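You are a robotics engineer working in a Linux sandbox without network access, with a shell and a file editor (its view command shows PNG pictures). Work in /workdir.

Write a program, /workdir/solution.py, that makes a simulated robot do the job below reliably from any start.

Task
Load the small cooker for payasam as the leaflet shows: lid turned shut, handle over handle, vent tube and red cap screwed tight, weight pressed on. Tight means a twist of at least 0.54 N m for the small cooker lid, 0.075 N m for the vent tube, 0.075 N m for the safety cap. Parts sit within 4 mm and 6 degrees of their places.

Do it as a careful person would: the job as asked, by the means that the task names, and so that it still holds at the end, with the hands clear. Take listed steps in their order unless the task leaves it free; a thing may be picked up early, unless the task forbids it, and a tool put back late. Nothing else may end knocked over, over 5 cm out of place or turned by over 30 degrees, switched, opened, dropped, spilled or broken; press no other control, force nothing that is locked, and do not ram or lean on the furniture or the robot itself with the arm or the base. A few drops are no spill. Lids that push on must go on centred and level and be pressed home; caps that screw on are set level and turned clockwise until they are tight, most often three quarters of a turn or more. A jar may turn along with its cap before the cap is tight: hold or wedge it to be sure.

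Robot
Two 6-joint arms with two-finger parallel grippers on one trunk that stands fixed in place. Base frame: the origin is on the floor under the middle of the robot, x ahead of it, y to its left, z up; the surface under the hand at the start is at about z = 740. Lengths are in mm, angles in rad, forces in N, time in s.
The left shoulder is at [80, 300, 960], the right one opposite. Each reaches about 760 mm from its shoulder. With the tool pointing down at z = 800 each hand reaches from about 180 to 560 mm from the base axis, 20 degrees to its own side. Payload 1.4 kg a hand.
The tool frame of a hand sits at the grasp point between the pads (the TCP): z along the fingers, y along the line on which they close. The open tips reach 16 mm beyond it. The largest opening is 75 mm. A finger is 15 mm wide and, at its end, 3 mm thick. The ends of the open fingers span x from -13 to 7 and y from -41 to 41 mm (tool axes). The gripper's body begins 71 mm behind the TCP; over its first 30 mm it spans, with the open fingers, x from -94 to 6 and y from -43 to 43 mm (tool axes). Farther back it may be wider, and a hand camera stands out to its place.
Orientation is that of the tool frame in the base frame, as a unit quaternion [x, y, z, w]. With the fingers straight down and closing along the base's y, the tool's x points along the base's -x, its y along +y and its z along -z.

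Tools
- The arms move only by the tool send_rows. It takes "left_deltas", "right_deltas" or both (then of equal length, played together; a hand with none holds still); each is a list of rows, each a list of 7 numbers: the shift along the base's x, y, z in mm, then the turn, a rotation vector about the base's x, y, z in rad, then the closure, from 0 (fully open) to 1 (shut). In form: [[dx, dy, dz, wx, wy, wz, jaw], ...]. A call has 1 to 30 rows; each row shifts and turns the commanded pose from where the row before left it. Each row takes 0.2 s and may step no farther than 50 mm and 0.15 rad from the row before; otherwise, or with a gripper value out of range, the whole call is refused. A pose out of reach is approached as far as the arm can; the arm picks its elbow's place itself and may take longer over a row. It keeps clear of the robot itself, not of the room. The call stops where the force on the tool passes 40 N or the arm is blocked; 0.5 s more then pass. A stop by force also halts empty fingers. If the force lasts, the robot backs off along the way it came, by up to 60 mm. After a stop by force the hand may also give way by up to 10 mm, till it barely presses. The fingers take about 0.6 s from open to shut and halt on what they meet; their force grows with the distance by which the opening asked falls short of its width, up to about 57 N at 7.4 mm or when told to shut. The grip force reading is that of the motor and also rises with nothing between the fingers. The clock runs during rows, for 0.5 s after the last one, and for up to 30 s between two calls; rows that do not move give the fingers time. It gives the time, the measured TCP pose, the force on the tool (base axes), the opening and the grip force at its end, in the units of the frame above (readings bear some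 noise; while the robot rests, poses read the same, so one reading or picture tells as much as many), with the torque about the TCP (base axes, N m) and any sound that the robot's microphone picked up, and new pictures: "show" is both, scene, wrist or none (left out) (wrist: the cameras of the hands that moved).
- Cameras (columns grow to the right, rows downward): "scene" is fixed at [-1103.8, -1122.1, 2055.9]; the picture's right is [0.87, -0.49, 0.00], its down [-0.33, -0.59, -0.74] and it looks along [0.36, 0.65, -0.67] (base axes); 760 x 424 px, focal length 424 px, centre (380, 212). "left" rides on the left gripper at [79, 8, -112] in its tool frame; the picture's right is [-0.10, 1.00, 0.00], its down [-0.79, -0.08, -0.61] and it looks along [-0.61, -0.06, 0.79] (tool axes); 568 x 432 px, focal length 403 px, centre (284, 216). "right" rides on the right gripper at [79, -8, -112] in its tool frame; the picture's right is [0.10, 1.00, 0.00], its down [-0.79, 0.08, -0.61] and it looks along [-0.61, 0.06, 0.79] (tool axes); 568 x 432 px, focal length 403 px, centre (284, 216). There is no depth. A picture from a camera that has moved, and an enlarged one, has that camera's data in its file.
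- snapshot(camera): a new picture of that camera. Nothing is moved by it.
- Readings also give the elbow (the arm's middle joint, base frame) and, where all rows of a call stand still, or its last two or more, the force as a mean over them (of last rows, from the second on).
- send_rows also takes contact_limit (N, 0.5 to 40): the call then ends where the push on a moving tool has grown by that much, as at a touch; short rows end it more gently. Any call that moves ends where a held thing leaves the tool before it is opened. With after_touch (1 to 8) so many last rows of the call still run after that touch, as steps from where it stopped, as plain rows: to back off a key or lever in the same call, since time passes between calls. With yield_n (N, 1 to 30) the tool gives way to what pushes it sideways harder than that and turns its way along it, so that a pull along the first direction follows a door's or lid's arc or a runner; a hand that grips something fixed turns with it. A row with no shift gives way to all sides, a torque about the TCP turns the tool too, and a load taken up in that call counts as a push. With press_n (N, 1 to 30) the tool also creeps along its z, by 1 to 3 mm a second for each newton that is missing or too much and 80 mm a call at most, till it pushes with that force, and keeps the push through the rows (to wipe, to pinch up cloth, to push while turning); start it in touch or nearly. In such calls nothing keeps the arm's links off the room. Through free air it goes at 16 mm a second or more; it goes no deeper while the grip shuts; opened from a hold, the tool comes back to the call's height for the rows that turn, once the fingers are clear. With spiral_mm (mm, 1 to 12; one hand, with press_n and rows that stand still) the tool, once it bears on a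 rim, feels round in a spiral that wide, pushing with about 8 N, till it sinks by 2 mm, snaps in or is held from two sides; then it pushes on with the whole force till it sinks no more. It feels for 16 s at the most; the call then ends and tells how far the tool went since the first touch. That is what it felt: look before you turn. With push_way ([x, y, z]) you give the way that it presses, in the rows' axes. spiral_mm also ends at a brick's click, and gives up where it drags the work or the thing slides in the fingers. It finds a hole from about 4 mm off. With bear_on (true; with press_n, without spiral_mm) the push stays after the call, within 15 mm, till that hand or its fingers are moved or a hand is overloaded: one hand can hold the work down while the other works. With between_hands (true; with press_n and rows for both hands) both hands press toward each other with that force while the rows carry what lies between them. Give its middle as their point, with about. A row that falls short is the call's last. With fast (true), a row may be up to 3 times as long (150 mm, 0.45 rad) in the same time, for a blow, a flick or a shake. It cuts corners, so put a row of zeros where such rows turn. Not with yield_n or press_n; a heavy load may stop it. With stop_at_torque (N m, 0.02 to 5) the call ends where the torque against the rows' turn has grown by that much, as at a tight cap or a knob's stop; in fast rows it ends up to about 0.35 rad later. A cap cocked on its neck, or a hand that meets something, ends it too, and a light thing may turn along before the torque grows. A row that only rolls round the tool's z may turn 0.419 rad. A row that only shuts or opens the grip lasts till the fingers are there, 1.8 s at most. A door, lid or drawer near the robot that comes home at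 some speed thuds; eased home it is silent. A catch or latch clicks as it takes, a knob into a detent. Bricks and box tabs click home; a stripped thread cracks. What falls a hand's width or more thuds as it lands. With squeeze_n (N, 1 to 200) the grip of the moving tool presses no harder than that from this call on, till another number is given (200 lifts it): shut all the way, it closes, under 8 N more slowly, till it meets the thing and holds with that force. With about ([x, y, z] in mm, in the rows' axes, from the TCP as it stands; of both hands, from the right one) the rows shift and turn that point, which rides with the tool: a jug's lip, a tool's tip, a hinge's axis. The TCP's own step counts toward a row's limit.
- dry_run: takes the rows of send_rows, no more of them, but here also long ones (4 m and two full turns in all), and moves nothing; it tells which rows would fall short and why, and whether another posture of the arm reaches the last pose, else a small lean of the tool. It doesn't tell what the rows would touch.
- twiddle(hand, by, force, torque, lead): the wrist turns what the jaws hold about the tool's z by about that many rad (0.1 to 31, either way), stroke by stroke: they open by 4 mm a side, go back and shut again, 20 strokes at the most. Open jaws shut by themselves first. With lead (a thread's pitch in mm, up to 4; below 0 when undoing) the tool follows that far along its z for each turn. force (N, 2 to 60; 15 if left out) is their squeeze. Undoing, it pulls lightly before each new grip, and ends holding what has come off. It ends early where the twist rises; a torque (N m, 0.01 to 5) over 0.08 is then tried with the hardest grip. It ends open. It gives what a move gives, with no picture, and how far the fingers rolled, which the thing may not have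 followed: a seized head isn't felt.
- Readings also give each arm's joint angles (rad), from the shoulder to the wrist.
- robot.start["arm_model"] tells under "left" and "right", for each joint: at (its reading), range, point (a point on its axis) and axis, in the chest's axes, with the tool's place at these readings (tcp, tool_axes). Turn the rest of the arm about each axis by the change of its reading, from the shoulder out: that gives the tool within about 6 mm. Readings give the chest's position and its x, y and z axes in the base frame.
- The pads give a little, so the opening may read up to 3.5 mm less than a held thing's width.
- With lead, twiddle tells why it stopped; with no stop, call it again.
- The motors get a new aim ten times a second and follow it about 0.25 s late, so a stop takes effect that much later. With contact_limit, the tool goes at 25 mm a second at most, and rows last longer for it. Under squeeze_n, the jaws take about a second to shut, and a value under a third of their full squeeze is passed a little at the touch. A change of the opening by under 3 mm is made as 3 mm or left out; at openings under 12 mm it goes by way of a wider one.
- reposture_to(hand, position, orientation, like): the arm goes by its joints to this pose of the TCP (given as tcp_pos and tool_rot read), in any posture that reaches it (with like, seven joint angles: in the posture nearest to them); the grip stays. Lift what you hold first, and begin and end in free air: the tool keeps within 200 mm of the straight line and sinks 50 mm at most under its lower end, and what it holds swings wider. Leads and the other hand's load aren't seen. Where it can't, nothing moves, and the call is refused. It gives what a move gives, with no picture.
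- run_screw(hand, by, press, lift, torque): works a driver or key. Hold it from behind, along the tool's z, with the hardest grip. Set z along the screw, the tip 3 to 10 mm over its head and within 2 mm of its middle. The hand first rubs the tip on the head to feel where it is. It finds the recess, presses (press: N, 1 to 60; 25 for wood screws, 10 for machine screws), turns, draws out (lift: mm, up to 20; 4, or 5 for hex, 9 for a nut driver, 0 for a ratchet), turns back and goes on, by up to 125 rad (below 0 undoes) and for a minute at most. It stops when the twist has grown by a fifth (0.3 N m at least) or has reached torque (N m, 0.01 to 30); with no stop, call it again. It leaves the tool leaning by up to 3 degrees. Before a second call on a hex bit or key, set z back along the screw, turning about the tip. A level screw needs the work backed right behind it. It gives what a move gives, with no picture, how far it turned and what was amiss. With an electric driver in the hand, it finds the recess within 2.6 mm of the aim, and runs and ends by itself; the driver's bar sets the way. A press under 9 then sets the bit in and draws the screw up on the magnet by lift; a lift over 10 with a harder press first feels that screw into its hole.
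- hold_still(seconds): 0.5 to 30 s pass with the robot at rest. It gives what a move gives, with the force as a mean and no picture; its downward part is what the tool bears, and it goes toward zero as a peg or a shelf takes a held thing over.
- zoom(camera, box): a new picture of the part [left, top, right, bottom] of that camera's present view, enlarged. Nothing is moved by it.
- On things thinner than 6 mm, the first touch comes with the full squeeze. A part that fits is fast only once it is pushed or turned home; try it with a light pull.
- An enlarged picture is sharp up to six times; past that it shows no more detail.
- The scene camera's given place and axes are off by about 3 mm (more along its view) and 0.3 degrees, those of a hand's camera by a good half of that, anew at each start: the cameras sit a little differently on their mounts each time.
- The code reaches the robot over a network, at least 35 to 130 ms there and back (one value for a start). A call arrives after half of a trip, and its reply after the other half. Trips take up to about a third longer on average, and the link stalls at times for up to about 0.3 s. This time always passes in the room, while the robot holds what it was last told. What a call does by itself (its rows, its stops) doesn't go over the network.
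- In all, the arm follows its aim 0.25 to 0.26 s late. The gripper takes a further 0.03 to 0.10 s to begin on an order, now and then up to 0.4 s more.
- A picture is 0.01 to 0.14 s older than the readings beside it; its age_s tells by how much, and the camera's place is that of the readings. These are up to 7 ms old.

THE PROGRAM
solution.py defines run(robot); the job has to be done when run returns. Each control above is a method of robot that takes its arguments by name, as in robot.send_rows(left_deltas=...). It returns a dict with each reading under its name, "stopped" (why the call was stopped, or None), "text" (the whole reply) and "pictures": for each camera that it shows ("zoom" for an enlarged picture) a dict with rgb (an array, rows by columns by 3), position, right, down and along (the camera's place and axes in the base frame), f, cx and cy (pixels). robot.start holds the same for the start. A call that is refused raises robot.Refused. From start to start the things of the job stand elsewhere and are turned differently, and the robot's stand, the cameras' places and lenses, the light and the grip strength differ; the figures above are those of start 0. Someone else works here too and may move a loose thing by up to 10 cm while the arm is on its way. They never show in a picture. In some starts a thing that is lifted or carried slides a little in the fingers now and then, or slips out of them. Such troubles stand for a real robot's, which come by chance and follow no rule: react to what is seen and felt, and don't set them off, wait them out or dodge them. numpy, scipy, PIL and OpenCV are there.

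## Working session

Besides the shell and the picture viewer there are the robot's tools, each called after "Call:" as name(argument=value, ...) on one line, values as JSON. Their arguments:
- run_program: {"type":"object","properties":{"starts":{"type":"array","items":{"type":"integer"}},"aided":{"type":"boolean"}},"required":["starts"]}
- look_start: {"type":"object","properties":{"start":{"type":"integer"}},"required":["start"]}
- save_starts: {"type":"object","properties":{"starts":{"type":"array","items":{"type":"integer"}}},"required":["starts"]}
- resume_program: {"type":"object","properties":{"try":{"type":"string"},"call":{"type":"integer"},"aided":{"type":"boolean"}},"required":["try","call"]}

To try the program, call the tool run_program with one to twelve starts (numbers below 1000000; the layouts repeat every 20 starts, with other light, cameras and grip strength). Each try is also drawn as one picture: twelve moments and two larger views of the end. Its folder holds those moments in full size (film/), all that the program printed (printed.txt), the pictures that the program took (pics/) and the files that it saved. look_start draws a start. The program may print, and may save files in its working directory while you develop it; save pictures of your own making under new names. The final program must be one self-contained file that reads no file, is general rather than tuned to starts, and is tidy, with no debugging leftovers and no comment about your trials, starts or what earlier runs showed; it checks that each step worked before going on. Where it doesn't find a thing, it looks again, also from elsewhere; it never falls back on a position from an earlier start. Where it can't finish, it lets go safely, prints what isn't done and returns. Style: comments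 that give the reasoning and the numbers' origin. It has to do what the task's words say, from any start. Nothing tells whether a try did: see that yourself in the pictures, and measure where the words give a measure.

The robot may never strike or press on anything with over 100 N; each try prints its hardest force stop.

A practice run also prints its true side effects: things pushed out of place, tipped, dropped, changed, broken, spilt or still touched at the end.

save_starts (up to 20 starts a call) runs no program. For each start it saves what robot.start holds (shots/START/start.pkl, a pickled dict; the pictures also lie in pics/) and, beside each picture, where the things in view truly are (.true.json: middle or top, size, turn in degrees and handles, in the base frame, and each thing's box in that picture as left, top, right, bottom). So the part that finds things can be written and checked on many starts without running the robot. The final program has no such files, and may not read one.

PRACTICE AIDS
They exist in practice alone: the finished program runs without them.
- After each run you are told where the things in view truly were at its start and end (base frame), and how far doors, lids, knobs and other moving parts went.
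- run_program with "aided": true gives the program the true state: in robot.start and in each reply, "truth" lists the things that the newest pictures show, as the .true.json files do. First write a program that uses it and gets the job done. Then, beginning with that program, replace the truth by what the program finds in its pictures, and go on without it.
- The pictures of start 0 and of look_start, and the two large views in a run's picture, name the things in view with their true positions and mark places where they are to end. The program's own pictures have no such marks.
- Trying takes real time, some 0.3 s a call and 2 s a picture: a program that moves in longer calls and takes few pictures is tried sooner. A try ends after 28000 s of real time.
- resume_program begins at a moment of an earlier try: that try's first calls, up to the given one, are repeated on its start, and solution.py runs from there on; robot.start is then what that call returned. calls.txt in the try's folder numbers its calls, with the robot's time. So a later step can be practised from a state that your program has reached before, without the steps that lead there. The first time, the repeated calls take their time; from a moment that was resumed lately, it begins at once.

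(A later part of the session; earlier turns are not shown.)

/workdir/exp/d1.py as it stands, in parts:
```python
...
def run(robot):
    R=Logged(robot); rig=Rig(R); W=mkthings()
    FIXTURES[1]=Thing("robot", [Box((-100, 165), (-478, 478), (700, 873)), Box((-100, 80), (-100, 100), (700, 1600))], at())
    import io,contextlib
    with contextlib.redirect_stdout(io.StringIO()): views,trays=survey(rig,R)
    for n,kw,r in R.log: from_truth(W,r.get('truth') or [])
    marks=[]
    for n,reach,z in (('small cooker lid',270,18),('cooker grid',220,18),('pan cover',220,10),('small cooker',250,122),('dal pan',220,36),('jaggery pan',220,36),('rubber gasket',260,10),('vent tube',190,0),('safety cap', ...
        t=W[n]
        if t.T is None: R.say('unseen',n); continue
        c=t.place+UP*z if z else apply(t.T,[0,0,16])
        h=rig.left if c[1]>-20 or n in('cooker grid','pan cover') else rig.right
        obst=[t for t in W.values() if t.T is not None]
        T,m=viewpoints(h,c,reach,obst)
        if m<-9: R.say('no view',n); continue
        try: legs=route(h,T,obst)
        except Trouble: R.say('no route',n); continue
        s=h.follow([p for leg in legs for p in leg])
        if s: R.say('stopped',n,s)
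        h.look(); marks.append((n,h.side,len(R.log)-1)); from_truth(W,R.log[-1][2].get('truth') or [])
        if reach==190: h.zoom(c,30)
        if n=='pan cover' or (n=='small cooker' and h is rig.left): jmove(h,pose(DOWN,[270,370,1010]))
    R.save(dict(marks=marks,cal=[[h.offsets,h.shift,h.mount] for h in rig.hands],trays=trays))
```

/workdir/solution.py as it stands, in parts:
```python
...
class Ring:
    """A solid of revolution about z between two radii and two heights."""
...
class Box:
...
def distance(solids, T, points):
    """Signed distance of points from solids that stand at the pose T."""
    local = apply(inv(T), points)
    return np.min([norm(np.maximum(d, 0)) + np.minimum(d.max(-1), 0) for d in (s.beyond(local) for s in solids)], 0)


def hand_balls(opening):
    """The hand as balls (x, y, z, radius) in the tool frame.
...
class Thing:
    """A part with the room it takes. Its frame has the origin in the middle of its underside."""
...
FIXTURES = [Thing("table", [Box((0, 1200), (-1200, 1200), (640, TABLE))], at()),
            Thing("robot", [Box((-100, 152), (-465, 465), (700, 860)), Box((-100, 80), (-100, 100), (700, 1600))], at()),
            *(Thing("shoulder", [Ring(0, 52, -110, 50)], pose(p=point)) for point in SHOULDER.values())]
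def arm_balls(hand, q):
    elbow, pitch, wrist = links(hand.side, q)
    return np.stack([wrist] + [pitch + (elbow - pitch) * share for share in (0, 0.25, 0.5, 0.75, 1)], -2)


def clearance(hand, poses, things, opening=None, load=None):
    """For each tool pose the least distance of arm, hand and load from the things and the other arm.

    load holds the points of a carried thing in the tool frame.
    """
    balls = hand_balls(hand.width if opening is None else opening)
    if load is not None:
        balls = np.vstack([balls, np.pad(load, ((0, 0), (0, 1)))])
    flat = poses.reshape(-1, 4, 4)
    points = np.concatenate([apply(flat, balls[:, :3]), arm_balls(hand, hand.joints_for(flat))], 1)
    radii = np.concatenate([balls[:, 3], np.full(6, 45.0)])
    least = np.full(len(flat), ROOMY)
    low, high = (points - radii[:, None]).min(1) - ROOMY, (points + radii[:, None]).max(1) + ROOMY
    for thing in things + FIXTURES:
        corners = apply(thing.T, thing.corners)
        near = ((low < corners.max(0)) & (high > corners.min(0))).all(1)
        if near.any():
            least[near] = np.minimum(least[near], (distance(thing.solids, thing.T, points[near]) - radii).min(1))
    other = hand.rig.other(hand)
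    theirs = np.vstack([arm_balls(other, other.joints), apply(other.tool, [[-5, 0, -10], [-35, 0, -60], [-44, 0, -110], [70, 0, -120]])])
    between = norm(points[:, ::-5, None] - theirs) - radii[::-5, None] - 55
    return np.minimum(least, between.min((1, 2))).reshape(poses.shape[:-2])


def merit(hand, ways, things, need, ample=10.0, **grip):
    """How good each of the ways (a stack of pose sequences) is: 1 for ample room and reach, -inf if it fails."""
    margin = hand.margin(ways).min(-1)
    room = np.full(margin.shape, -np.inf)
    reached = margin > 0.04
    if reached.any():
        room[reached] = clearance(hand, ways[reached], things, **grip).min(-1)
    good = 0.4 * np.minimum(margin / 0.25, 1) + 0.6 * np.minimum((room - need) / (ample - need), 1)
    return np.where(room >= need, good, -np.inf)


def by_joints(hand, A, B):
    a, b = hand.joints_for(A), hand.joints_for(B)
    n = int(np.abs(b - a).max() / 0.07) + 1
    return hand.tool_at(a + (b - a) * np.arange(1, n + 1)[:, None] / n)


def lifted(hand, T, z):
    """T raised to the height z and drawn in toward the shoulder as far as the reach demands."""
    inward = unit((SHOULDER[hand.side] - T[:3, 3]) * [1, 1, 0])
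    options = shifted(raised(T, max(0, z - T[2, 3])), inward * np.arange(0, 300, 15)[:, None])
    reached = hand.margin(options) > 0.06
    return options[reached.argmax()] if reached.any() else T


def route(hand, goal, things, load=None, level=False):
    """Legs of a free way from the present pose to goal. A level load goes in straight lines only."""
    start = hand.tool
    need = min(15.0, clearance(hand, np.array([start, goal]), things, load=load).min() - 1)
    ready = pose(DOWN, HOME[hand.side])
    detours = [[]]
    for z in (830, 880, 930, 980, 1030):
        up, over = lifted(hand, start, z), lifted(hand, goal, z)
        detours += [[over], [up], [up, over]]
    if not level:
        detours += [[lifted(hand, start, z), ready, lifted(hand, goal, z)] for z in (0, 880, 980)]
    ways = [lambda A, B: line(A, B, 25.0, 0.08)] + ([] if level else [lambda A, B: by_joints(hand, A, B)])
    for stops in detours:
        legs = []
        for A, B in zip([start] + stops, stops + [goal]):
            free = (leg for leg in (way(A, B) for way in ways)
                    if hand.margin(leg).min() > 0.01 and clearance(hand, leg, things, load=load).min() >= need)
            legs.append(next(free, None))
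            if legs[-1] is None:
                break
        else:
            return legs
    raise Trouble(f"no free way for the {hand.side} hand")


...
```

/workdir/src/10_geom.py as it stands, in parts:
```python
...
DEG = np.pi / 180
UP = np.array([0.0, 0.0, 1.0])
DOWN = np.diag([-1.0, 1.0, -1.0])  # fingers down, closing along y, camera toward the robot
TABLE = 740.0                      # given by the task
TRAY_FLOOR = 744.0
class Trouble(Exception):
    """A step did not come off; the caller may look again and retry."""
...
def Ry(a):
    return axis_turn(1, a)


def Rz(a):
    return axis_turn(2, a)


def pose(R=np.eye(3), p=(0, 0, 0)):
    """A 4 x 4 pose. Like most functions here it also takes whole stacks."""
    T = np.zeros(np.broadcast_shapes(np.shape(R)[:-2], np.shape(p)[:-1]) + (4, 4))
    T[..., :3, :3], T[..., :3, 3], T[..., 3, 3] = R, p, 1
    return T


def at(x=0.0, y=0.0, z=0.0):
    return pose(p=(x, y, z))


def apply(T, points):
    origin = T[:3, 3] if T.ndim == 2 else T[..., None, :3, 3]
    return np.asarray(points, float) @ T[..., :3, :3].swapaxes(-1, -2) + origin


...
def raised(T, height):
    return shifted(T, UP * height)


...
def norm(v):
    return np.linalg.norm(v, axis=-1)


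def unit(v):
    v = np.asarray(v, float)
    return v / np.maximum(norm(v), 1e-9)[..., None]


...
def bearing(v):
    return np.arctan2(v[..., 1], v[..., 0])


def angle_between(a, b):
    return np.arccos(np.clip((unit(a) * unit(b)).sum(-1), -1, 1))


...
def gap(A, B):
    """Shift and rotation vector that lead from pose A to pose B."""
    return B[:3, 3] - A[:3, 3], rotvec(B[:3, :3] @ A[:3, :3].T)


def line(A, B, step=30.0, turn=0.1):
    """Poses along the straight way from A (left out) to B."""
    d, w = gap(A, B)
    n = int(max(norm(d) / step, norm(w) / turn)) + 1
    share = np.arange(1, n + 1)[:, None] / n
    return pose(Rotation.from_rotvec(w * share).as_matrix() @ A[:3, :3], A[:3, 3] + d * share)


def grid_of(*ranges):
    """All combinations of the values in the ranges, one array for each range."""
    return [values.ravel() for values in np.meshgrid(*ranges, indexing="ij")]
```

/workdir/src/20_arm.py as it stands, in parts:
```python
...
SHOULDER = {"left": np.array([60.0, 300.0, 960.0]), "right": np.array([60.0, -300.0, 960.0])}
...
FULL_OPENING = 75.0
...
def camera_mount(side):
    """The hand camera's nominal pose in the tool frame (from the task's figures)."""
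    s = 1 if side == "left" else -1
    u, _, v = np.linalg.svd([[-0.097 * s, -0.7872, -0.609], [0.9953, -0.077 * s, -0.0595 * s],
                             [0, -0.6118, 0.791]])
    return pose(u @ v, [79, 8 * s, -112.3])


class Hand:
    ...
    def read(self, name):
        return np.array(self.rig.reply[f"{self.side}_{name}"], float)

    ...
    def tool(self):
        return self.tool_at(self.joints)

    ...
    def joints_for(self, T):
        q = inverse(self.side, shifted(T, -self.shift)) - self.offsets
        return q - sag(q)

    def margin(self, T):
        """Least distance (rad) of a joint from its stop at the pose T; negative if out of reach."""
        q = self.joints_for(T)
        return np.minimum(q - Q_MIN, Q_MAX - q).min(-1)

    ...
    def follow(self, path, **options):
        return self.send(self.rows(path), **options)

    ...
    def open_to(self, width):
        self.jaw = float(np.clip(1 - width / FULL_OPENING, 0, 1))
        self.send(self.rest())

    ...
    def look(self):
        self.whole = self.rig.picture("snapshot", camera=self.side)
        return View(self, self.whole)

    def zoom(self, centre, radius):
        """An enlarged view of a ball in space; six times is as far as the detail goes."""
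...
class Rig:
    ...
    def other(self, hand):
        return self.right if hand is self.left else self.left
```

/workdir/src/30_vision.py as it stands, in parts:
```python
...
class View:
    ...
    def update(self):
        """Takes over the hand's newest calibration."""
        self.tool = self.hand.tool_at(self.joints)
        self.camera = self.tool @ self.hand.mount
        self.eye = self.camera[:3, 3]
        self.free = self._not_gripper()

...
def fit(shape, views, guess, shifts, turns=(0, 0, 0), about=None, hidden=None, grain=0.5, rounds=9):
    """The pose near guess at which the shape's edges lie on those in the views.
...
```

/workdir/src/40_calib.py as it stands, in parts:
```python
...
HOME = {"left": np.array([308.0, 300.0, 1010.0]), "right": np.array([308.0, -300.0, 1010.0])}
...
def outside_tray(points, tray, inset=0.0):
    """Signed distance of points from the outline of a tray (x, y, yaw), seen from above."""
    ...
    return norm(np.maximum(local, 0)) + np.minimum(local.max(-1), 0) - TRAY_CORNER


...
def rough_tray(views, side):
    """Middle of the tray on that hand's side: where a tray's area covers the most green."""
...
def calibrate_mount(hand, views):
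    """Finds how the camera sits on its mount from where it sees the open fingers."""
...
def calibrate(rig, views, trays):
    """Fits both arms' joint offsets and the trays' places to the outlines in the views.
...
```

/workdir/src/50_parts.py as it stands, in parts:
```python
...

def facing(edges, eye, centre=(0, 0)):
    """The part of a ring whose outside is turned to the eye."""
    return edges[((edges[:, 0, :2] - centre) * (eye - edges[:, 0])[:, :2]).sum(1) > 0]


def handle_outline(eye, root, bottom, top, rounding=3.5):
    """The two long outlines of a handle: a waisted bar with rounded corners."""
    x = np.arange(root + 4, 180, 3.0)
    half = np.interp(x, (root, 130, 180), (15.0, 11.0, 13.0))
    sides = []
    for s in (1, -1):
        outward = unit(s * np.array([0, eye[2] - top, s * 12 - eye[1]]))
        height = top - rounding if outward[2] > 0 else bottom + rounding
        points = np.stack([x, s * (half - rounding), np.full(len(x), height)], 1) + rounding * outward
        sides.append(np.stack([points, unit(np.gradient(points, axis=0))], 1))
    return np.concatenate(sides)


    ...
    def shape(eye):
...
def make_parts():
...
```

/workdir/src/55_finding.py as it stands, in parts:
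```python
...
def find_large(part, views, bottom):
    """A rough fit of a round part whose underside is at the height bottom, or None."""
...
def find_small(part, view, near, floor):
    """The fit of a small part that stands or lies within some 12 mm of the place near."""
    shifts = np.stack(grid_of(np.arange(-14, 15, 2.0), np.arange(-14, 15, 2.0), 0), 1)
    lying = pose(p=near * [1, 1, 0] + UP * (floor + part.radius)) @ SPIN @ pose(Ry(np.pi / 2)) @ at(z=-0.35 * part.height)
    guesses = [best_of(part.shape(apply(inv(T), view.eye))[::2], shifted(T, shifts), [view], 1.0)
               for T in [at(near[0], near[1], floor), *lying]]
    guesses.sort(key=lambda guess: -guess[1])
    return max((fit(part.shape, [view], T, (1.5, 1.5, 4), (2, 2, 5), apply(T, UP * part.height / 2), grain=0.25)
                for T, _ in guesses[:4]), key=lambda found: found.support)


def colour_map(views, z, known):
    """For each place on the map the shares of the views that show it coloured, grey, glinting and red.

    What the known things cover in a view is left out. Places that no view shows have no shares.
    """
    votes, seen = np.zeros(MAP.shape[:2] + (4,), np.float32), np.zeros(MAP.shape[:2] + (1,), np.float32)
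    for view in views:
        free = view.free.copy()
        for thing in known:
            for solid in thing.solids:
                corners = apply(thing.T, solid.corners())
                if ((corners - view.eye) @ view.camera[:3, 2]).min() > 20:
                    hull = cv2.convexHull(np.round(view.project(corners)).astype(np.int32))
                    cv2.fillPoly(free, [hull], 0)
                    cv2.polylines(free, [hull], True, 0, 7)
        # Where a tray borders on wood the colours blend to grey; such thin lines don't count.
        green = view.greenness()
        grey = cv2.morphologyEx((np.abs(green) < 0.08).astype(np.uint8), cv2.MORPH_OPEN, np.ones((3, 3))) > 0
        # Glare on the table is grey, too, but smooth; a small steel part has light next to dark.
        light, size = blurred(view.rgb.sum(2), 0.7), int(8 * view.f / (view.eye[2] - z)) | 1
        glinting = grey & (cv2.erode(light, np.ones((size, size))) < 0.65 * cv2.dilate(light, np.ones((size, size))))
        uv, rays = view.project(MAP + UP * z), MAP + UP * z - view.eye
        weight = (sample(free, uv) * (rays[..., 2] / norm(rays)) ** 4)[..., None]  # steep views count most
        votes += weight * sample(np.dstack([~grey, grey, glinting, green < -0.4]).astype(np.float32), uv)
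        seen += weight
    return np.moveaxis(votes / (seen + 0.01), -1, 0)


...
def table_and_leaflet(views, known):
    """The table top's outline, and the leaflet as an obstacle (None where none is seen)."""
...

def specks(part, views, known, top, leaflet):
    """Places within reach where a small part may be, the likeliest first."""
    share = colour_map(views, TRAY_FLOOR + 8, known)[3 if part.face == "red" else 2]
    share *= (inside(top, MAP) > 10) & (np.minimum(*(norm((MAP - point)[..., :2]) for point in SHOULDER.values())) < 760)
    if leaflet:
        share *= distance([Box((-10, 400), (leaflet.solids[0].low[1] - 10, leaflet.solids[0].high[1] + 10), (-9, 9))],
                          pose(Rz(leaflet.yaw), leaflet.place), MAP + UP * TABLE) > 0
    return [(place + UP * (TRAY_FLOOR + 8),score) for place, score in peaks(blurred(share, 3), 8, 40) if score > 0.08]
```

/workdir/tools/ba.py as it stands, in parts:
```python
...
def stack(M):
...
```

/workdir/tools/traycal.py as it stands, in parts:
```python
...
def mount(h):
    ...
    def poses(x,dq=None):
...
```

```bash
cd /workdir && python3 - <<'EOF'
import re
p='src/45_space.py'; s=open(p).read()
s=s.replace('Box((-100, 152), (-465, 465), (700, 860))','Box((-100, 165), (-478, 478), (700, 873))')
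s=s.replace('''def clearance(hand, poses, things, opening=None, load=None):
    """For each tool pose the least distance of arm, hand and load from the things and the other arm.
''','''def clearance(hand, poses, things, opening=None, load=None):
    """For each tool pose the least distance of arm, hand and load from the things.
''')
a=s.index('    other = hand.rig.other(hand)\n'); b=s.index('def merit(')
s=s[:a]+'''    return least.reshape(poses.shape[:-2])


def arm_things(hand):
    """An arm where it is now, as obstacles for the other."""
    places = np.vstack([arm_balls(hand, hand.joints), apply(hand.tool, [[-5, 0, -25], [-44, 0, -90], [70, 0, -120]])])
    return [Thing("arm", [Ring(0, 55, -55, 55)], pose(hand.tool[:3, :3], place)) for place in places]


def hidden_by(things):
    """A test of which points of a shape lie behind the things."""
    def hidden(view, points):
        ray = points[:, None] + unit(view.eye - points)[:, None] * np.arange(4, 150, 2.0)[:, None]
        return np.any([np.zeros(len(points))] + [distance(thing.solids, thing.T, ray).min(1) < 0.5 for thing in things], 0)
    return hidden


'''+s[b:]
a=s.index('def route(')
s=s[:a]+'''def route(hand, goal, things, load=None, upright=None):
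    """Legs of a free way from the present pose to goal.

    upright is a direction in the tool frame that has to keep pointing up. Long ways lead over the
    cooker's height where they can, since things may have been moved since they were seen.
    """
    start, things = hand.tool, things + arm_things(hand.rig.other(hand))
    need = min(15.0, clearance(hand, np.array([start, goal]), things, load=load).min() - 1)

    def fits(leg):
        return (hand.margin(leg).min() > 0.01 and clearance(hand, leg, things, load=load).min() >= need
                and (upright is None or angle_between(leg[:, :3, :3] @ upright, UP).max() < 25 * DEG))

    detours = [[]] if norm(gap(start, goal)[0]) < 130 else []
    for z in (915, 960, 1010):
        up, over = lifted(hand, start, z), lifted(hand, goal, z)
        detours += [[up, over], [raised(start, 25), up, over, raised(goal, 25)], [up], [over]]
    detours += [[]] + [[lifted(hand, start, z), pose(DOWN, HOME[hand.side]), lifted(hand, goal, z)] for z in (915, 1010, 0)]
    for stops in detours:
        legs = []
        for A, B in zip([start] + stops, stops + [goal]):
            legs.append(next(filter(fits, (line(A, B, 25.0, 0.08), by_joints(hand, A, B))), None))
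            if legs[-1] is None:
                break
        else:
            return legs
    raise Trouble(f"no free way for the {hand.side} hand")
'''
open(p,'w').write(s)

p='src/50_parts.py'; s=open(p).read()
a=s.index('def facing('); b=s.index('def handle_outline')
s=s[:a]+s[b:]
open(p,'w').write(s)

p='src/55_finding.py'; s=open(p).read()
s=s.replace('''    return [(place + UP * (TRAY_FLOOR + 8),score) for place''','''    return [place + UP * (TRAY_FLOOR + 8) for place''')
s=s.replace('''    """The fit of a small part that stands or lies within some 12 mm of the place near."""
    shifts = np.stack(grid_of(np.arange(-14, 15, 2.0), np.arange(-14, 15, 2.0), 0), 1)''','''    """The fit of a small part that stands or lies within some 20 mm of the place near."""
    shifts = np.stack(grid_of(np.arange(-20, 21, 2.0), np.arange(-20, 21, 2.0), 0), 1)''')
s=s.replace('''    guesses.sort(key=lambda guess: -guess[1])
    return max((fit(part.shape, [view], T, (1.5, 1.5, 4), (2, 2, 5), apply(T, UP * part.height / 2), grain=0.25)
                for T, _ in guesses[:4]), key=lambda found: found.support)''','''    guesses = guesses[:1] + sorted(guesses[1:], key=lambda guess: -guess[1])[:4]
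    return max((fit(part.shape, [view], T, (1.5, 1.5, 3), (3, 3, 5), apply(T, UP * part.height / 2), grain=0.25)
                for T, _ in guesses), key=lambda found: found.support)''')
open(p,'w').write(s)
EOF
cat > src/60_table.py <<'EOF'


# ---------------------------------------------------------------- what is on the table

# Tool places (mm), headings and tilts (degrees) from which a hand sees its half of the table.
# They use every wrist joint over a wide range, which the calibration needs.
OUTLOOKS = {"left": [(300, 300, 1000, 0, 0), (240, 460, 1040, -90, 30), (280, 380, 1000, -45, -15), (400, 160, 1000, -75, -15),
                     (260, 170, 1000, 80, 20), (240, 220, 1000, 30, -15), (480, 340, 1000, 30, -15), (240, 420, 1000, -30, -15)],
            "right": [(300, -330, 1000, 0, 0), (260, -300, 1000, 75, 10), (240, -420, 1000, 30, -15), (360, -540, 1000, -75, -15),
                      (280, -340, 1000, -60, -15), (240, -200, 1000, -90, 30), (240, -220, 1000, -30, -15), (480, -260, 1000, -15, -15)]}
PARKED = {"left": pose(DOWN, (270, 400, 1010)), "right": pose(DOWN, (270, -430, 1010))}
TRAY_SOLIDS = [Box((-150, 150), (-210, 210), (0, 4)),
               *(Box((x - 3, x + 3), (-210, 210), (0, 10.5)) for x in (-147, 147)),
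               *(Box((-150, 150), (y - 3, y + 3), (0, 10.5)) for y in (-207, 207))]
# The share of its edges that a fit needs to count as found. Shapes laid on the wrong thing stay under 0.35.
FOUND = 0.4


class Table:
    """What the robot knows of the things before it, and how it looks at them and moves among them."""

    def __init__(self, rig):
        self.rig = rig
        self.parts = make_parts()
        self.cooker, self.lid = self.parts[0], self.parts[6]
        self.loaded = []       # the parts that are in or on the cooker
        self.trays, self.furniture, self.top, self.leaflet = [], [], None, None

    def things(self, *without):
        return [thing for thing in (*self.furniture, self.leaflet, *self.parts)
                if thing is not None and thing.T is not None and thing not in without]

    def off_trays(self, places):
        """Signed distance of places from the nearer tray."""
        return np.min([outside_tray(places, tray) for tray in self.trays], 0)

    def floor(self, places):
        return np.where(self.off_trays(places) < 0, TRAY_FLOOR, TABLE)

    def put(self, part, T):
        """Notes a part's pose. The cooker takes along what is loaded, and so does the lid once it is on."""
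        group = [self.cooker, *self.loaded]
        if part.T is not None and part in group and part in (self.cooker, self.lid):
            change = T @ inv(part.T)
            for member in group:
                member.T = change @ member.T
        part.T = T

    # ------------------------------------------------------------ moving

    def go(self, hand, goal, without=(), load=None, upright=None):
        path = []
        for leg in route(hand, goal, self.things(*without), load, upright):
            path += [*leg, leg[-1]]  # a row at rest keeps the lagging arm from cutting the corner
        why = hand.follow(path)
        if why:
            raise Trouble(f"the {hand.side} hand was stopped on its way ({why})")

    def park(self, *hands):
        for hand in hands:
            if norm(gap(hand.tool, PARKED[hand.side])[0]) > 30:
                self.go(hand, PARKED[hand.side])

    def viewpoint(self, hand, target, reach, things):
        """The tool pose that shows target from most nearly above and reach away, and how good it is."""
        azimuth, tilt = grid_of(bearing(target - SHOULDER[hand.side]) + np.arange(-105, 106, 15) * DEG, np.arange(-45, 31, 7.5) * DEG)
        R = Rz(azimuth) @ Ry(tilt) @ DOWN
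        sight = hand.mount[:3, :3] @ unit([0, -0.23, 1])  # the middle of what the gripper leaves free
        T = pose(R, target - R @ (hand.mount[:3, 3] + reach * sight))
        good = (merit(hand, T[:, None], things, 15, 30, opening=FULL_OPENING)
                - 1.2 * angle_between(R @ sight, -UP) - 0.1 * np.abs(hand.joints_for(T)[:, 5]))
        return T[good.argmax()], good.max()

    def look_at(self, target, reach, hands=None):
        """A view of target by the hand that gets the best one."""
        options = [(*self.viewpoint(hand, target, reach + more, self.things()), hand)
                   for more in (0, 50) for hand in hands or self.rig.hands]
        T, good, hand = max(options[:len(options) // 2], key=lambda option: option[1])
        if good == -np.inf:
            T, good, hand = max(options, key=lambda option: option[1])
        if good == -np.inf:
            raise Trouble("no hand can get a look at the place")
        self.park(self.rig.other(hand))
        hand.open_to(FULL_OPENING)
        self.go(hand, T)
        return hand.look()

    # ------------------------------------------------------------ looking

    def overview(self):
        """Views from all outlooks. They lie above everything within reach."""
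        self.park(*self.rig.hands)
        views = []
        for hand in self.rig.hands:
            hand.open_to(FULL_OPENING)
            for *place, azimuth, tilt in OUTLOOKS[hand.side]:
                hand.follow(by_joints(hand, hand.tool, pose(Rz(azimuth * DEG) @ Ry(tilt * DEG) @ DOWN, place)))
                views.append(hand.look())
            hand.follow(by_joints(hand, hand.tool, PARKED[hand.side]))
        return views

    def survey(self):
        """Calibrates both arms and finds what is on the table."""
        views = self.overview()
        trays = []
        for hand in self.rig.hands:
            own = [view for view in views if view.hand is hand]
            hand.mount = camera_mount(hand.side)
            calibrate_mount(hand, own[:4])
            for view in own:
                view.update()
            trays.append(rough_tray(own, hand.side))
        self.trays, miss = calibrate(self.rig, views, trays)
        if miss > 2.0:
            raise Trouble("the trays' outlines don't fit the pictures")
        self.furniture = [Thing("tray", TRAY_SOLIDS, pose(Rz(yaw), (x, y, TABLE))) for x, y, yaw in self.trays]
        for part in self.parts:
            if not part.small:
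                self.spot_large(part, views)
        self.top, self.leaflet = table_and_leaflet(views, [part for part in self.parts if part.T is not None])
        self.spot_small(views)

    def spot_large(self, part, views):
        """Seeks a large part all over the views. Tells whether it was found."""
        on_cooker = part is self.lid and part in self.loaded
        found = find_large(part, views, part.place[2] if on_cooker else TABLE if part is self.cooker else TRAY_FLOOR)
        if found:
            height = part.place[2] if on_cooker else self.floor(found.place)
            self.put(part, pose(Rz(bearing(found.T[:3, 0])), [*found.place[:2], height]))
        return found is not None

    def spot_small(self, views):
        """Takes a close look at each speck in the views until no small part is missing."""
        for red in (False, True):
            for place in specks(red, views, [part for part in self.parts if part.T is not None], self.top, self.leaflet):
                missing = [part for part in self.parts if part.small and part.T is None and (part.face == "red") == red]
                if missing and all(norm((part.middle - place)[:2]) > 25 for part in self.parts if part.T is not None):
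                    self.identify(missing, place)

    def identify(self, candidates, place):
        """Looks closely at a place and notes which of the small parts is there, if any."""
        try:
            hand = self.look_at(place, 190).hand
        except Trouble:
            return False
        view = hand.zoom(place, 42)
        fits = [find_small(part, view, place, self.floor(place)) for part in candidates]
        part, found = max(zip(candidates, fits), key=lambda pair: pair[1].support)
        if found.support > FOUND:
            part.T = resting(part, found.T, view.eye, self.floor(found.place))
        return found.support > FOUND

    def measure(self, part, view, spread=6.0, tilt=0.0, hiders=()):
        """Corrects the pose of a part that rests near where it is thought to be. Tells whether it is there.

        Its height is known from what it rests on, so what the fit finds amiss there is the arm's own error.
        """
        if part.small:
            lying = part.T[2, 2] < 0.9
            view = view.hand.zoom(part.middle, 22 + 1.5 * spread)
            found = fit(part.shape, [view], part.T, (spread, spread, 2), (2 * lying, 2 * lying, 6 * lying), part.middle, grain=0.25)
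        else:
            found = fit(part.shape, [view], part.T, (spread, spread, 3), (tilt, tilt, 3 * part.handled), part.middle, hidden_by(hiders))
        if found.support < FOUND or found.count < 30:
            return False
        error = (found.T @ inv(part.T) @ [*part.middle, 1])[2] - part.middle[2]
        view.hand.shift = view.hand.shift - UP * error
        view.update()
        self.put(part, raised(found.T, -error))
        return True

    def locate(self, part):
        """Finds a part anew: first round the place where it was, then anywhere on the table."""
        if part.small:
            last, part.T = part.T is not None and part.middle, None
            if last is not False and not self.identify([part], last):
                self.spot_small([self.look_at(last, 280)])
            if part.T is None:
                self.spot_small(self.overview())
            found = part.T is not None
        else:
            view = self.look_at(part.middle, 140 + 1.4 * part.radius) if part.T is not None else None
            found = view and (self.measure(part, view) or self.spot_large(part, [view]))
            found = found or self.spot_large(part, self.overview())
        if not found:
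            raise Trouble(f"the {part.name} is nowhere to be seen")
EOF
python3 - <<'EOF'
p='/workdir/src/55_finding.py'; s=open(p).read()
s=s.replace('''def specks(part, views, known, top, leaflet):
    """Places within reach where a small part may be, the likeliest first."""
    share = colour_map(views, TRAY_FLOOR + 8, known)[3 if part.face == "red" else 2]''','''def specks(red, views, known, top, leaflet):
    """Places within reach where a small red or else steel part may be, the likeliest first."""
    share = colour_map(views, TRAY_FLOOR + 8, known)[3 if red else 2]''')
s=s.replace('''def colour_map(''','''def resting(part, T, eye, floor):
    """A small part's fitted pose, moved along the line of sight till it rests on the floor; its y axis lies level."""
    middle, axis = apply(T, UP * part.height / 2), T[:3, 2] if T[2, 2] < 0.9 else UP
    R = Rz(bearing(axis)) @ Ry(angle_between(axis, UP))
    height = floor - ((part.corners - UP * part.height / 2) @ R.T)[:, 2].min()
    return pose(R, middle + (middle - eye) * (height - middle[2]) / (middle - eye)[2]) @ at(z=-part.height / 2)


def colour_map(''')
open(p,'w').write(s)
EOF
grep -n "trays" runs/026_start2*/log.txt -A1 | grep -o "\]\] .*" | tr '\n' ' '
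```

```text
]] 0.49833915739016504 ]] 0.6001263153123284 ]] 0.8623837357250546 ]] 0.9415174805415338 ]] 0.5534350853953367 ]] 0.8282842473967594 ]] 0.6766536503351555 ]] 0.5477732966144825 ]] 0.543318291264501 ]] 0.6381139854145229 
```

```bash
cd /workdir && cat > src/70_handling.py <<'EOF'


# ---------------------------------------------------------------- grasps

HOVER = 45.0      # from this far above a grasp the camera sees the part and the fingers touch nothing
FINGERTIP = 16.4


class Grasp:
    """A way to hold a part: the tool's pose in the part's frame and the width that the fingers close on."""

    def __init__(self, G, width, spare=21.0, squeeze=200, cost=0.0):
        self.G, self.width, self.opening, self.squeeze, self.cost = G, width, width + spare, squeeze, cost


def tilted(tilt, point, beyond):
    """The tool, tilted about its closing axis, with the fingertips' middle that far beyond a point."""
    return pose(Ry(-tilt * DEG) @ DOWN, point) @ at(0.5, 0, beyond - FINGERTIP)


def pinches(radius, top, depth, width, tilts):
    """Grasps on a round wall from either side, the fingers' lowest corner depth below its top."""
    grasps = []
    for tilt, side in zip(*grid_of(tilts, (1, -1))):
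        R = Ry(-tilt * DEG) @ DOWN
        finger = hand_balls(width)[:, :3] @ R.T
        x, _, z = finger[finger[:, 2].argmin()]
        grasps.append(Grasp(pose(R, (3 - x, side * radius, top - depth - z)), width, cost=tilt / 200))
    return grasps


def handle_grasps(places, height, width=30.0):
    return [Grasp(pose(Rz(turn)) @ tilted(tilt, (0, 0, 0), 5.5), width, cost=abs(tilt) / 100 + 0.1 * (turn == 0)).at((x, 0, height))
            for x, turn, tilt in zip(*grid_of(places, (0, np.pi), (-30, -15, 0, 15, 30, 42)))]
EOF
sed -n 1,40p runs/020_start0/log.txt | cut -c1-220 | head -5; grep -h -o "| .*\|None.*" runs/02[0-5]_start0/log.txt | sed 's/[0-9.-]\+/N/g' | sort | uniq -c | sort -rn | head -12 | cut -c1-260; grep -h -o "g[0-9.]* [a-z].*" runs/0*/log.txt | sed 's/[0-9.-]\+/N/g' | sort | uniq -c | sort -rn | head -20 | cut -c1-300
```

```text
1 snapshot {'camera': 'scene'}
2 snapshot {'camera': 'scene'}
3 t294.5 send_rows right {'right_deltas': 1} p[326.7, -199.1, 921.3] F[-0.2, 0.0, -0.6] M[0.0, -0.01, -0.01] w75.0 g0.0  
4 t295.6 send_rows right {'right_deltas': 3} p[300.2, -187.6, 899.5] F[-1.5, -0.9, 0.0] M[-0.01, 0.0, 0.0] w75.0 g0.1  
5 t296.4 send_rows right {'right_deltas': 1} p[301.0, -187.1, 898.8] F[-0.6, -0.6, -0.5] M[-0.01, -0.01, -0.02] w75.0 g0.1  
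      2 None, N)
      1 | stopped in row N (right hand): it sank and bears again, or is held from two sides; the commanded pose is now the measured one
      1 None [N N N] [N  N  N]
      1 None [N N N] [ N N  N]
      1 None [N  N N] [N N N] N ['the right tool went since the first touch: [N, N, N]']
      1 None [N  N N] [N N N ] N ['the right tool went since the first touch: [N, N, N]']
      1 None [N  N N] [ N N  N] N ['the right tool went since the first touch: [N, N, N]']
      1 None [N  N N] [ N  N  N]
      1 None [N   N N] [N N N] N ['the right tool went since the first touch: [N, N, N]']
      1 None [ N N N] [N N N]
      1 None [ N N N] [N N   N ]
      1 None [ N N N] [N  N N] N ['the right tool went since the first touch: [N, N, N]']
     27 gN stopped in row N (right hand): the force on the tool changed by as much as was asked; the commanded pose now lies on the row's line, as far along as the tool got stopped in row N (right hand): the force on the tool changed by as much as was asked; the commanded pose now lies on the row's 
      2 gN stopped in row N (right hand): the held thing left the tool; the commanded pose is now the measured one stopped in row N (right hand): the held thing left the tool; the commanded pose is now the measured one
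      2 gN stopped in row N (right hand): the force on the tool passed its limit at N N (the readings are from after the stop); the commanded pose is now the measured one stops so far: N, the hardest at N N | stopped in row N (right hand): the force on the tool passed its limit at N N (the readings 
      2 g as the tool got [N N N] [N  N  N]
      2 g as the tool got [ N N N] [N N  N]
      1 gN stopped in row N (right hand): it sank and bears again, or is held from two sides; the commanded pose is now the measured one the right tool went since the first touch: [N, N, N] | stopped in row N (right hand): it sank and bears again, or is held from two sides; the commanded pose is now
      1 g left the tool; the commanded pose is now the measured one
      1 g as the tool got [N N N] [ N  N N]
      1 g as the tool got [N N  N] [N  N  N]
      1 g as the tool got [N N  N] [N  N   N]
      1 g as the tool got [N  N N] [N N  N]
      1 g as the tool got [N  N N] [N   N  N]
      1 g as the tool got [N  N  N] [N  N  N]
      1 g as the tool got [ N N N] [ N  N  N]
      1 g as the tool got [ N N N ] [N N  N]
      1 g as the tool got [ N N  N] [N  N  N]
      1 g as the tool got [ N N  N] [N  N  N ]
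      1 g as the tool got [ N N   N] [N N  N]
      1 g as the tool got [ N  N N] [N N  N]
      1 g as the tool got [ N  N N] [N N  N ]
```

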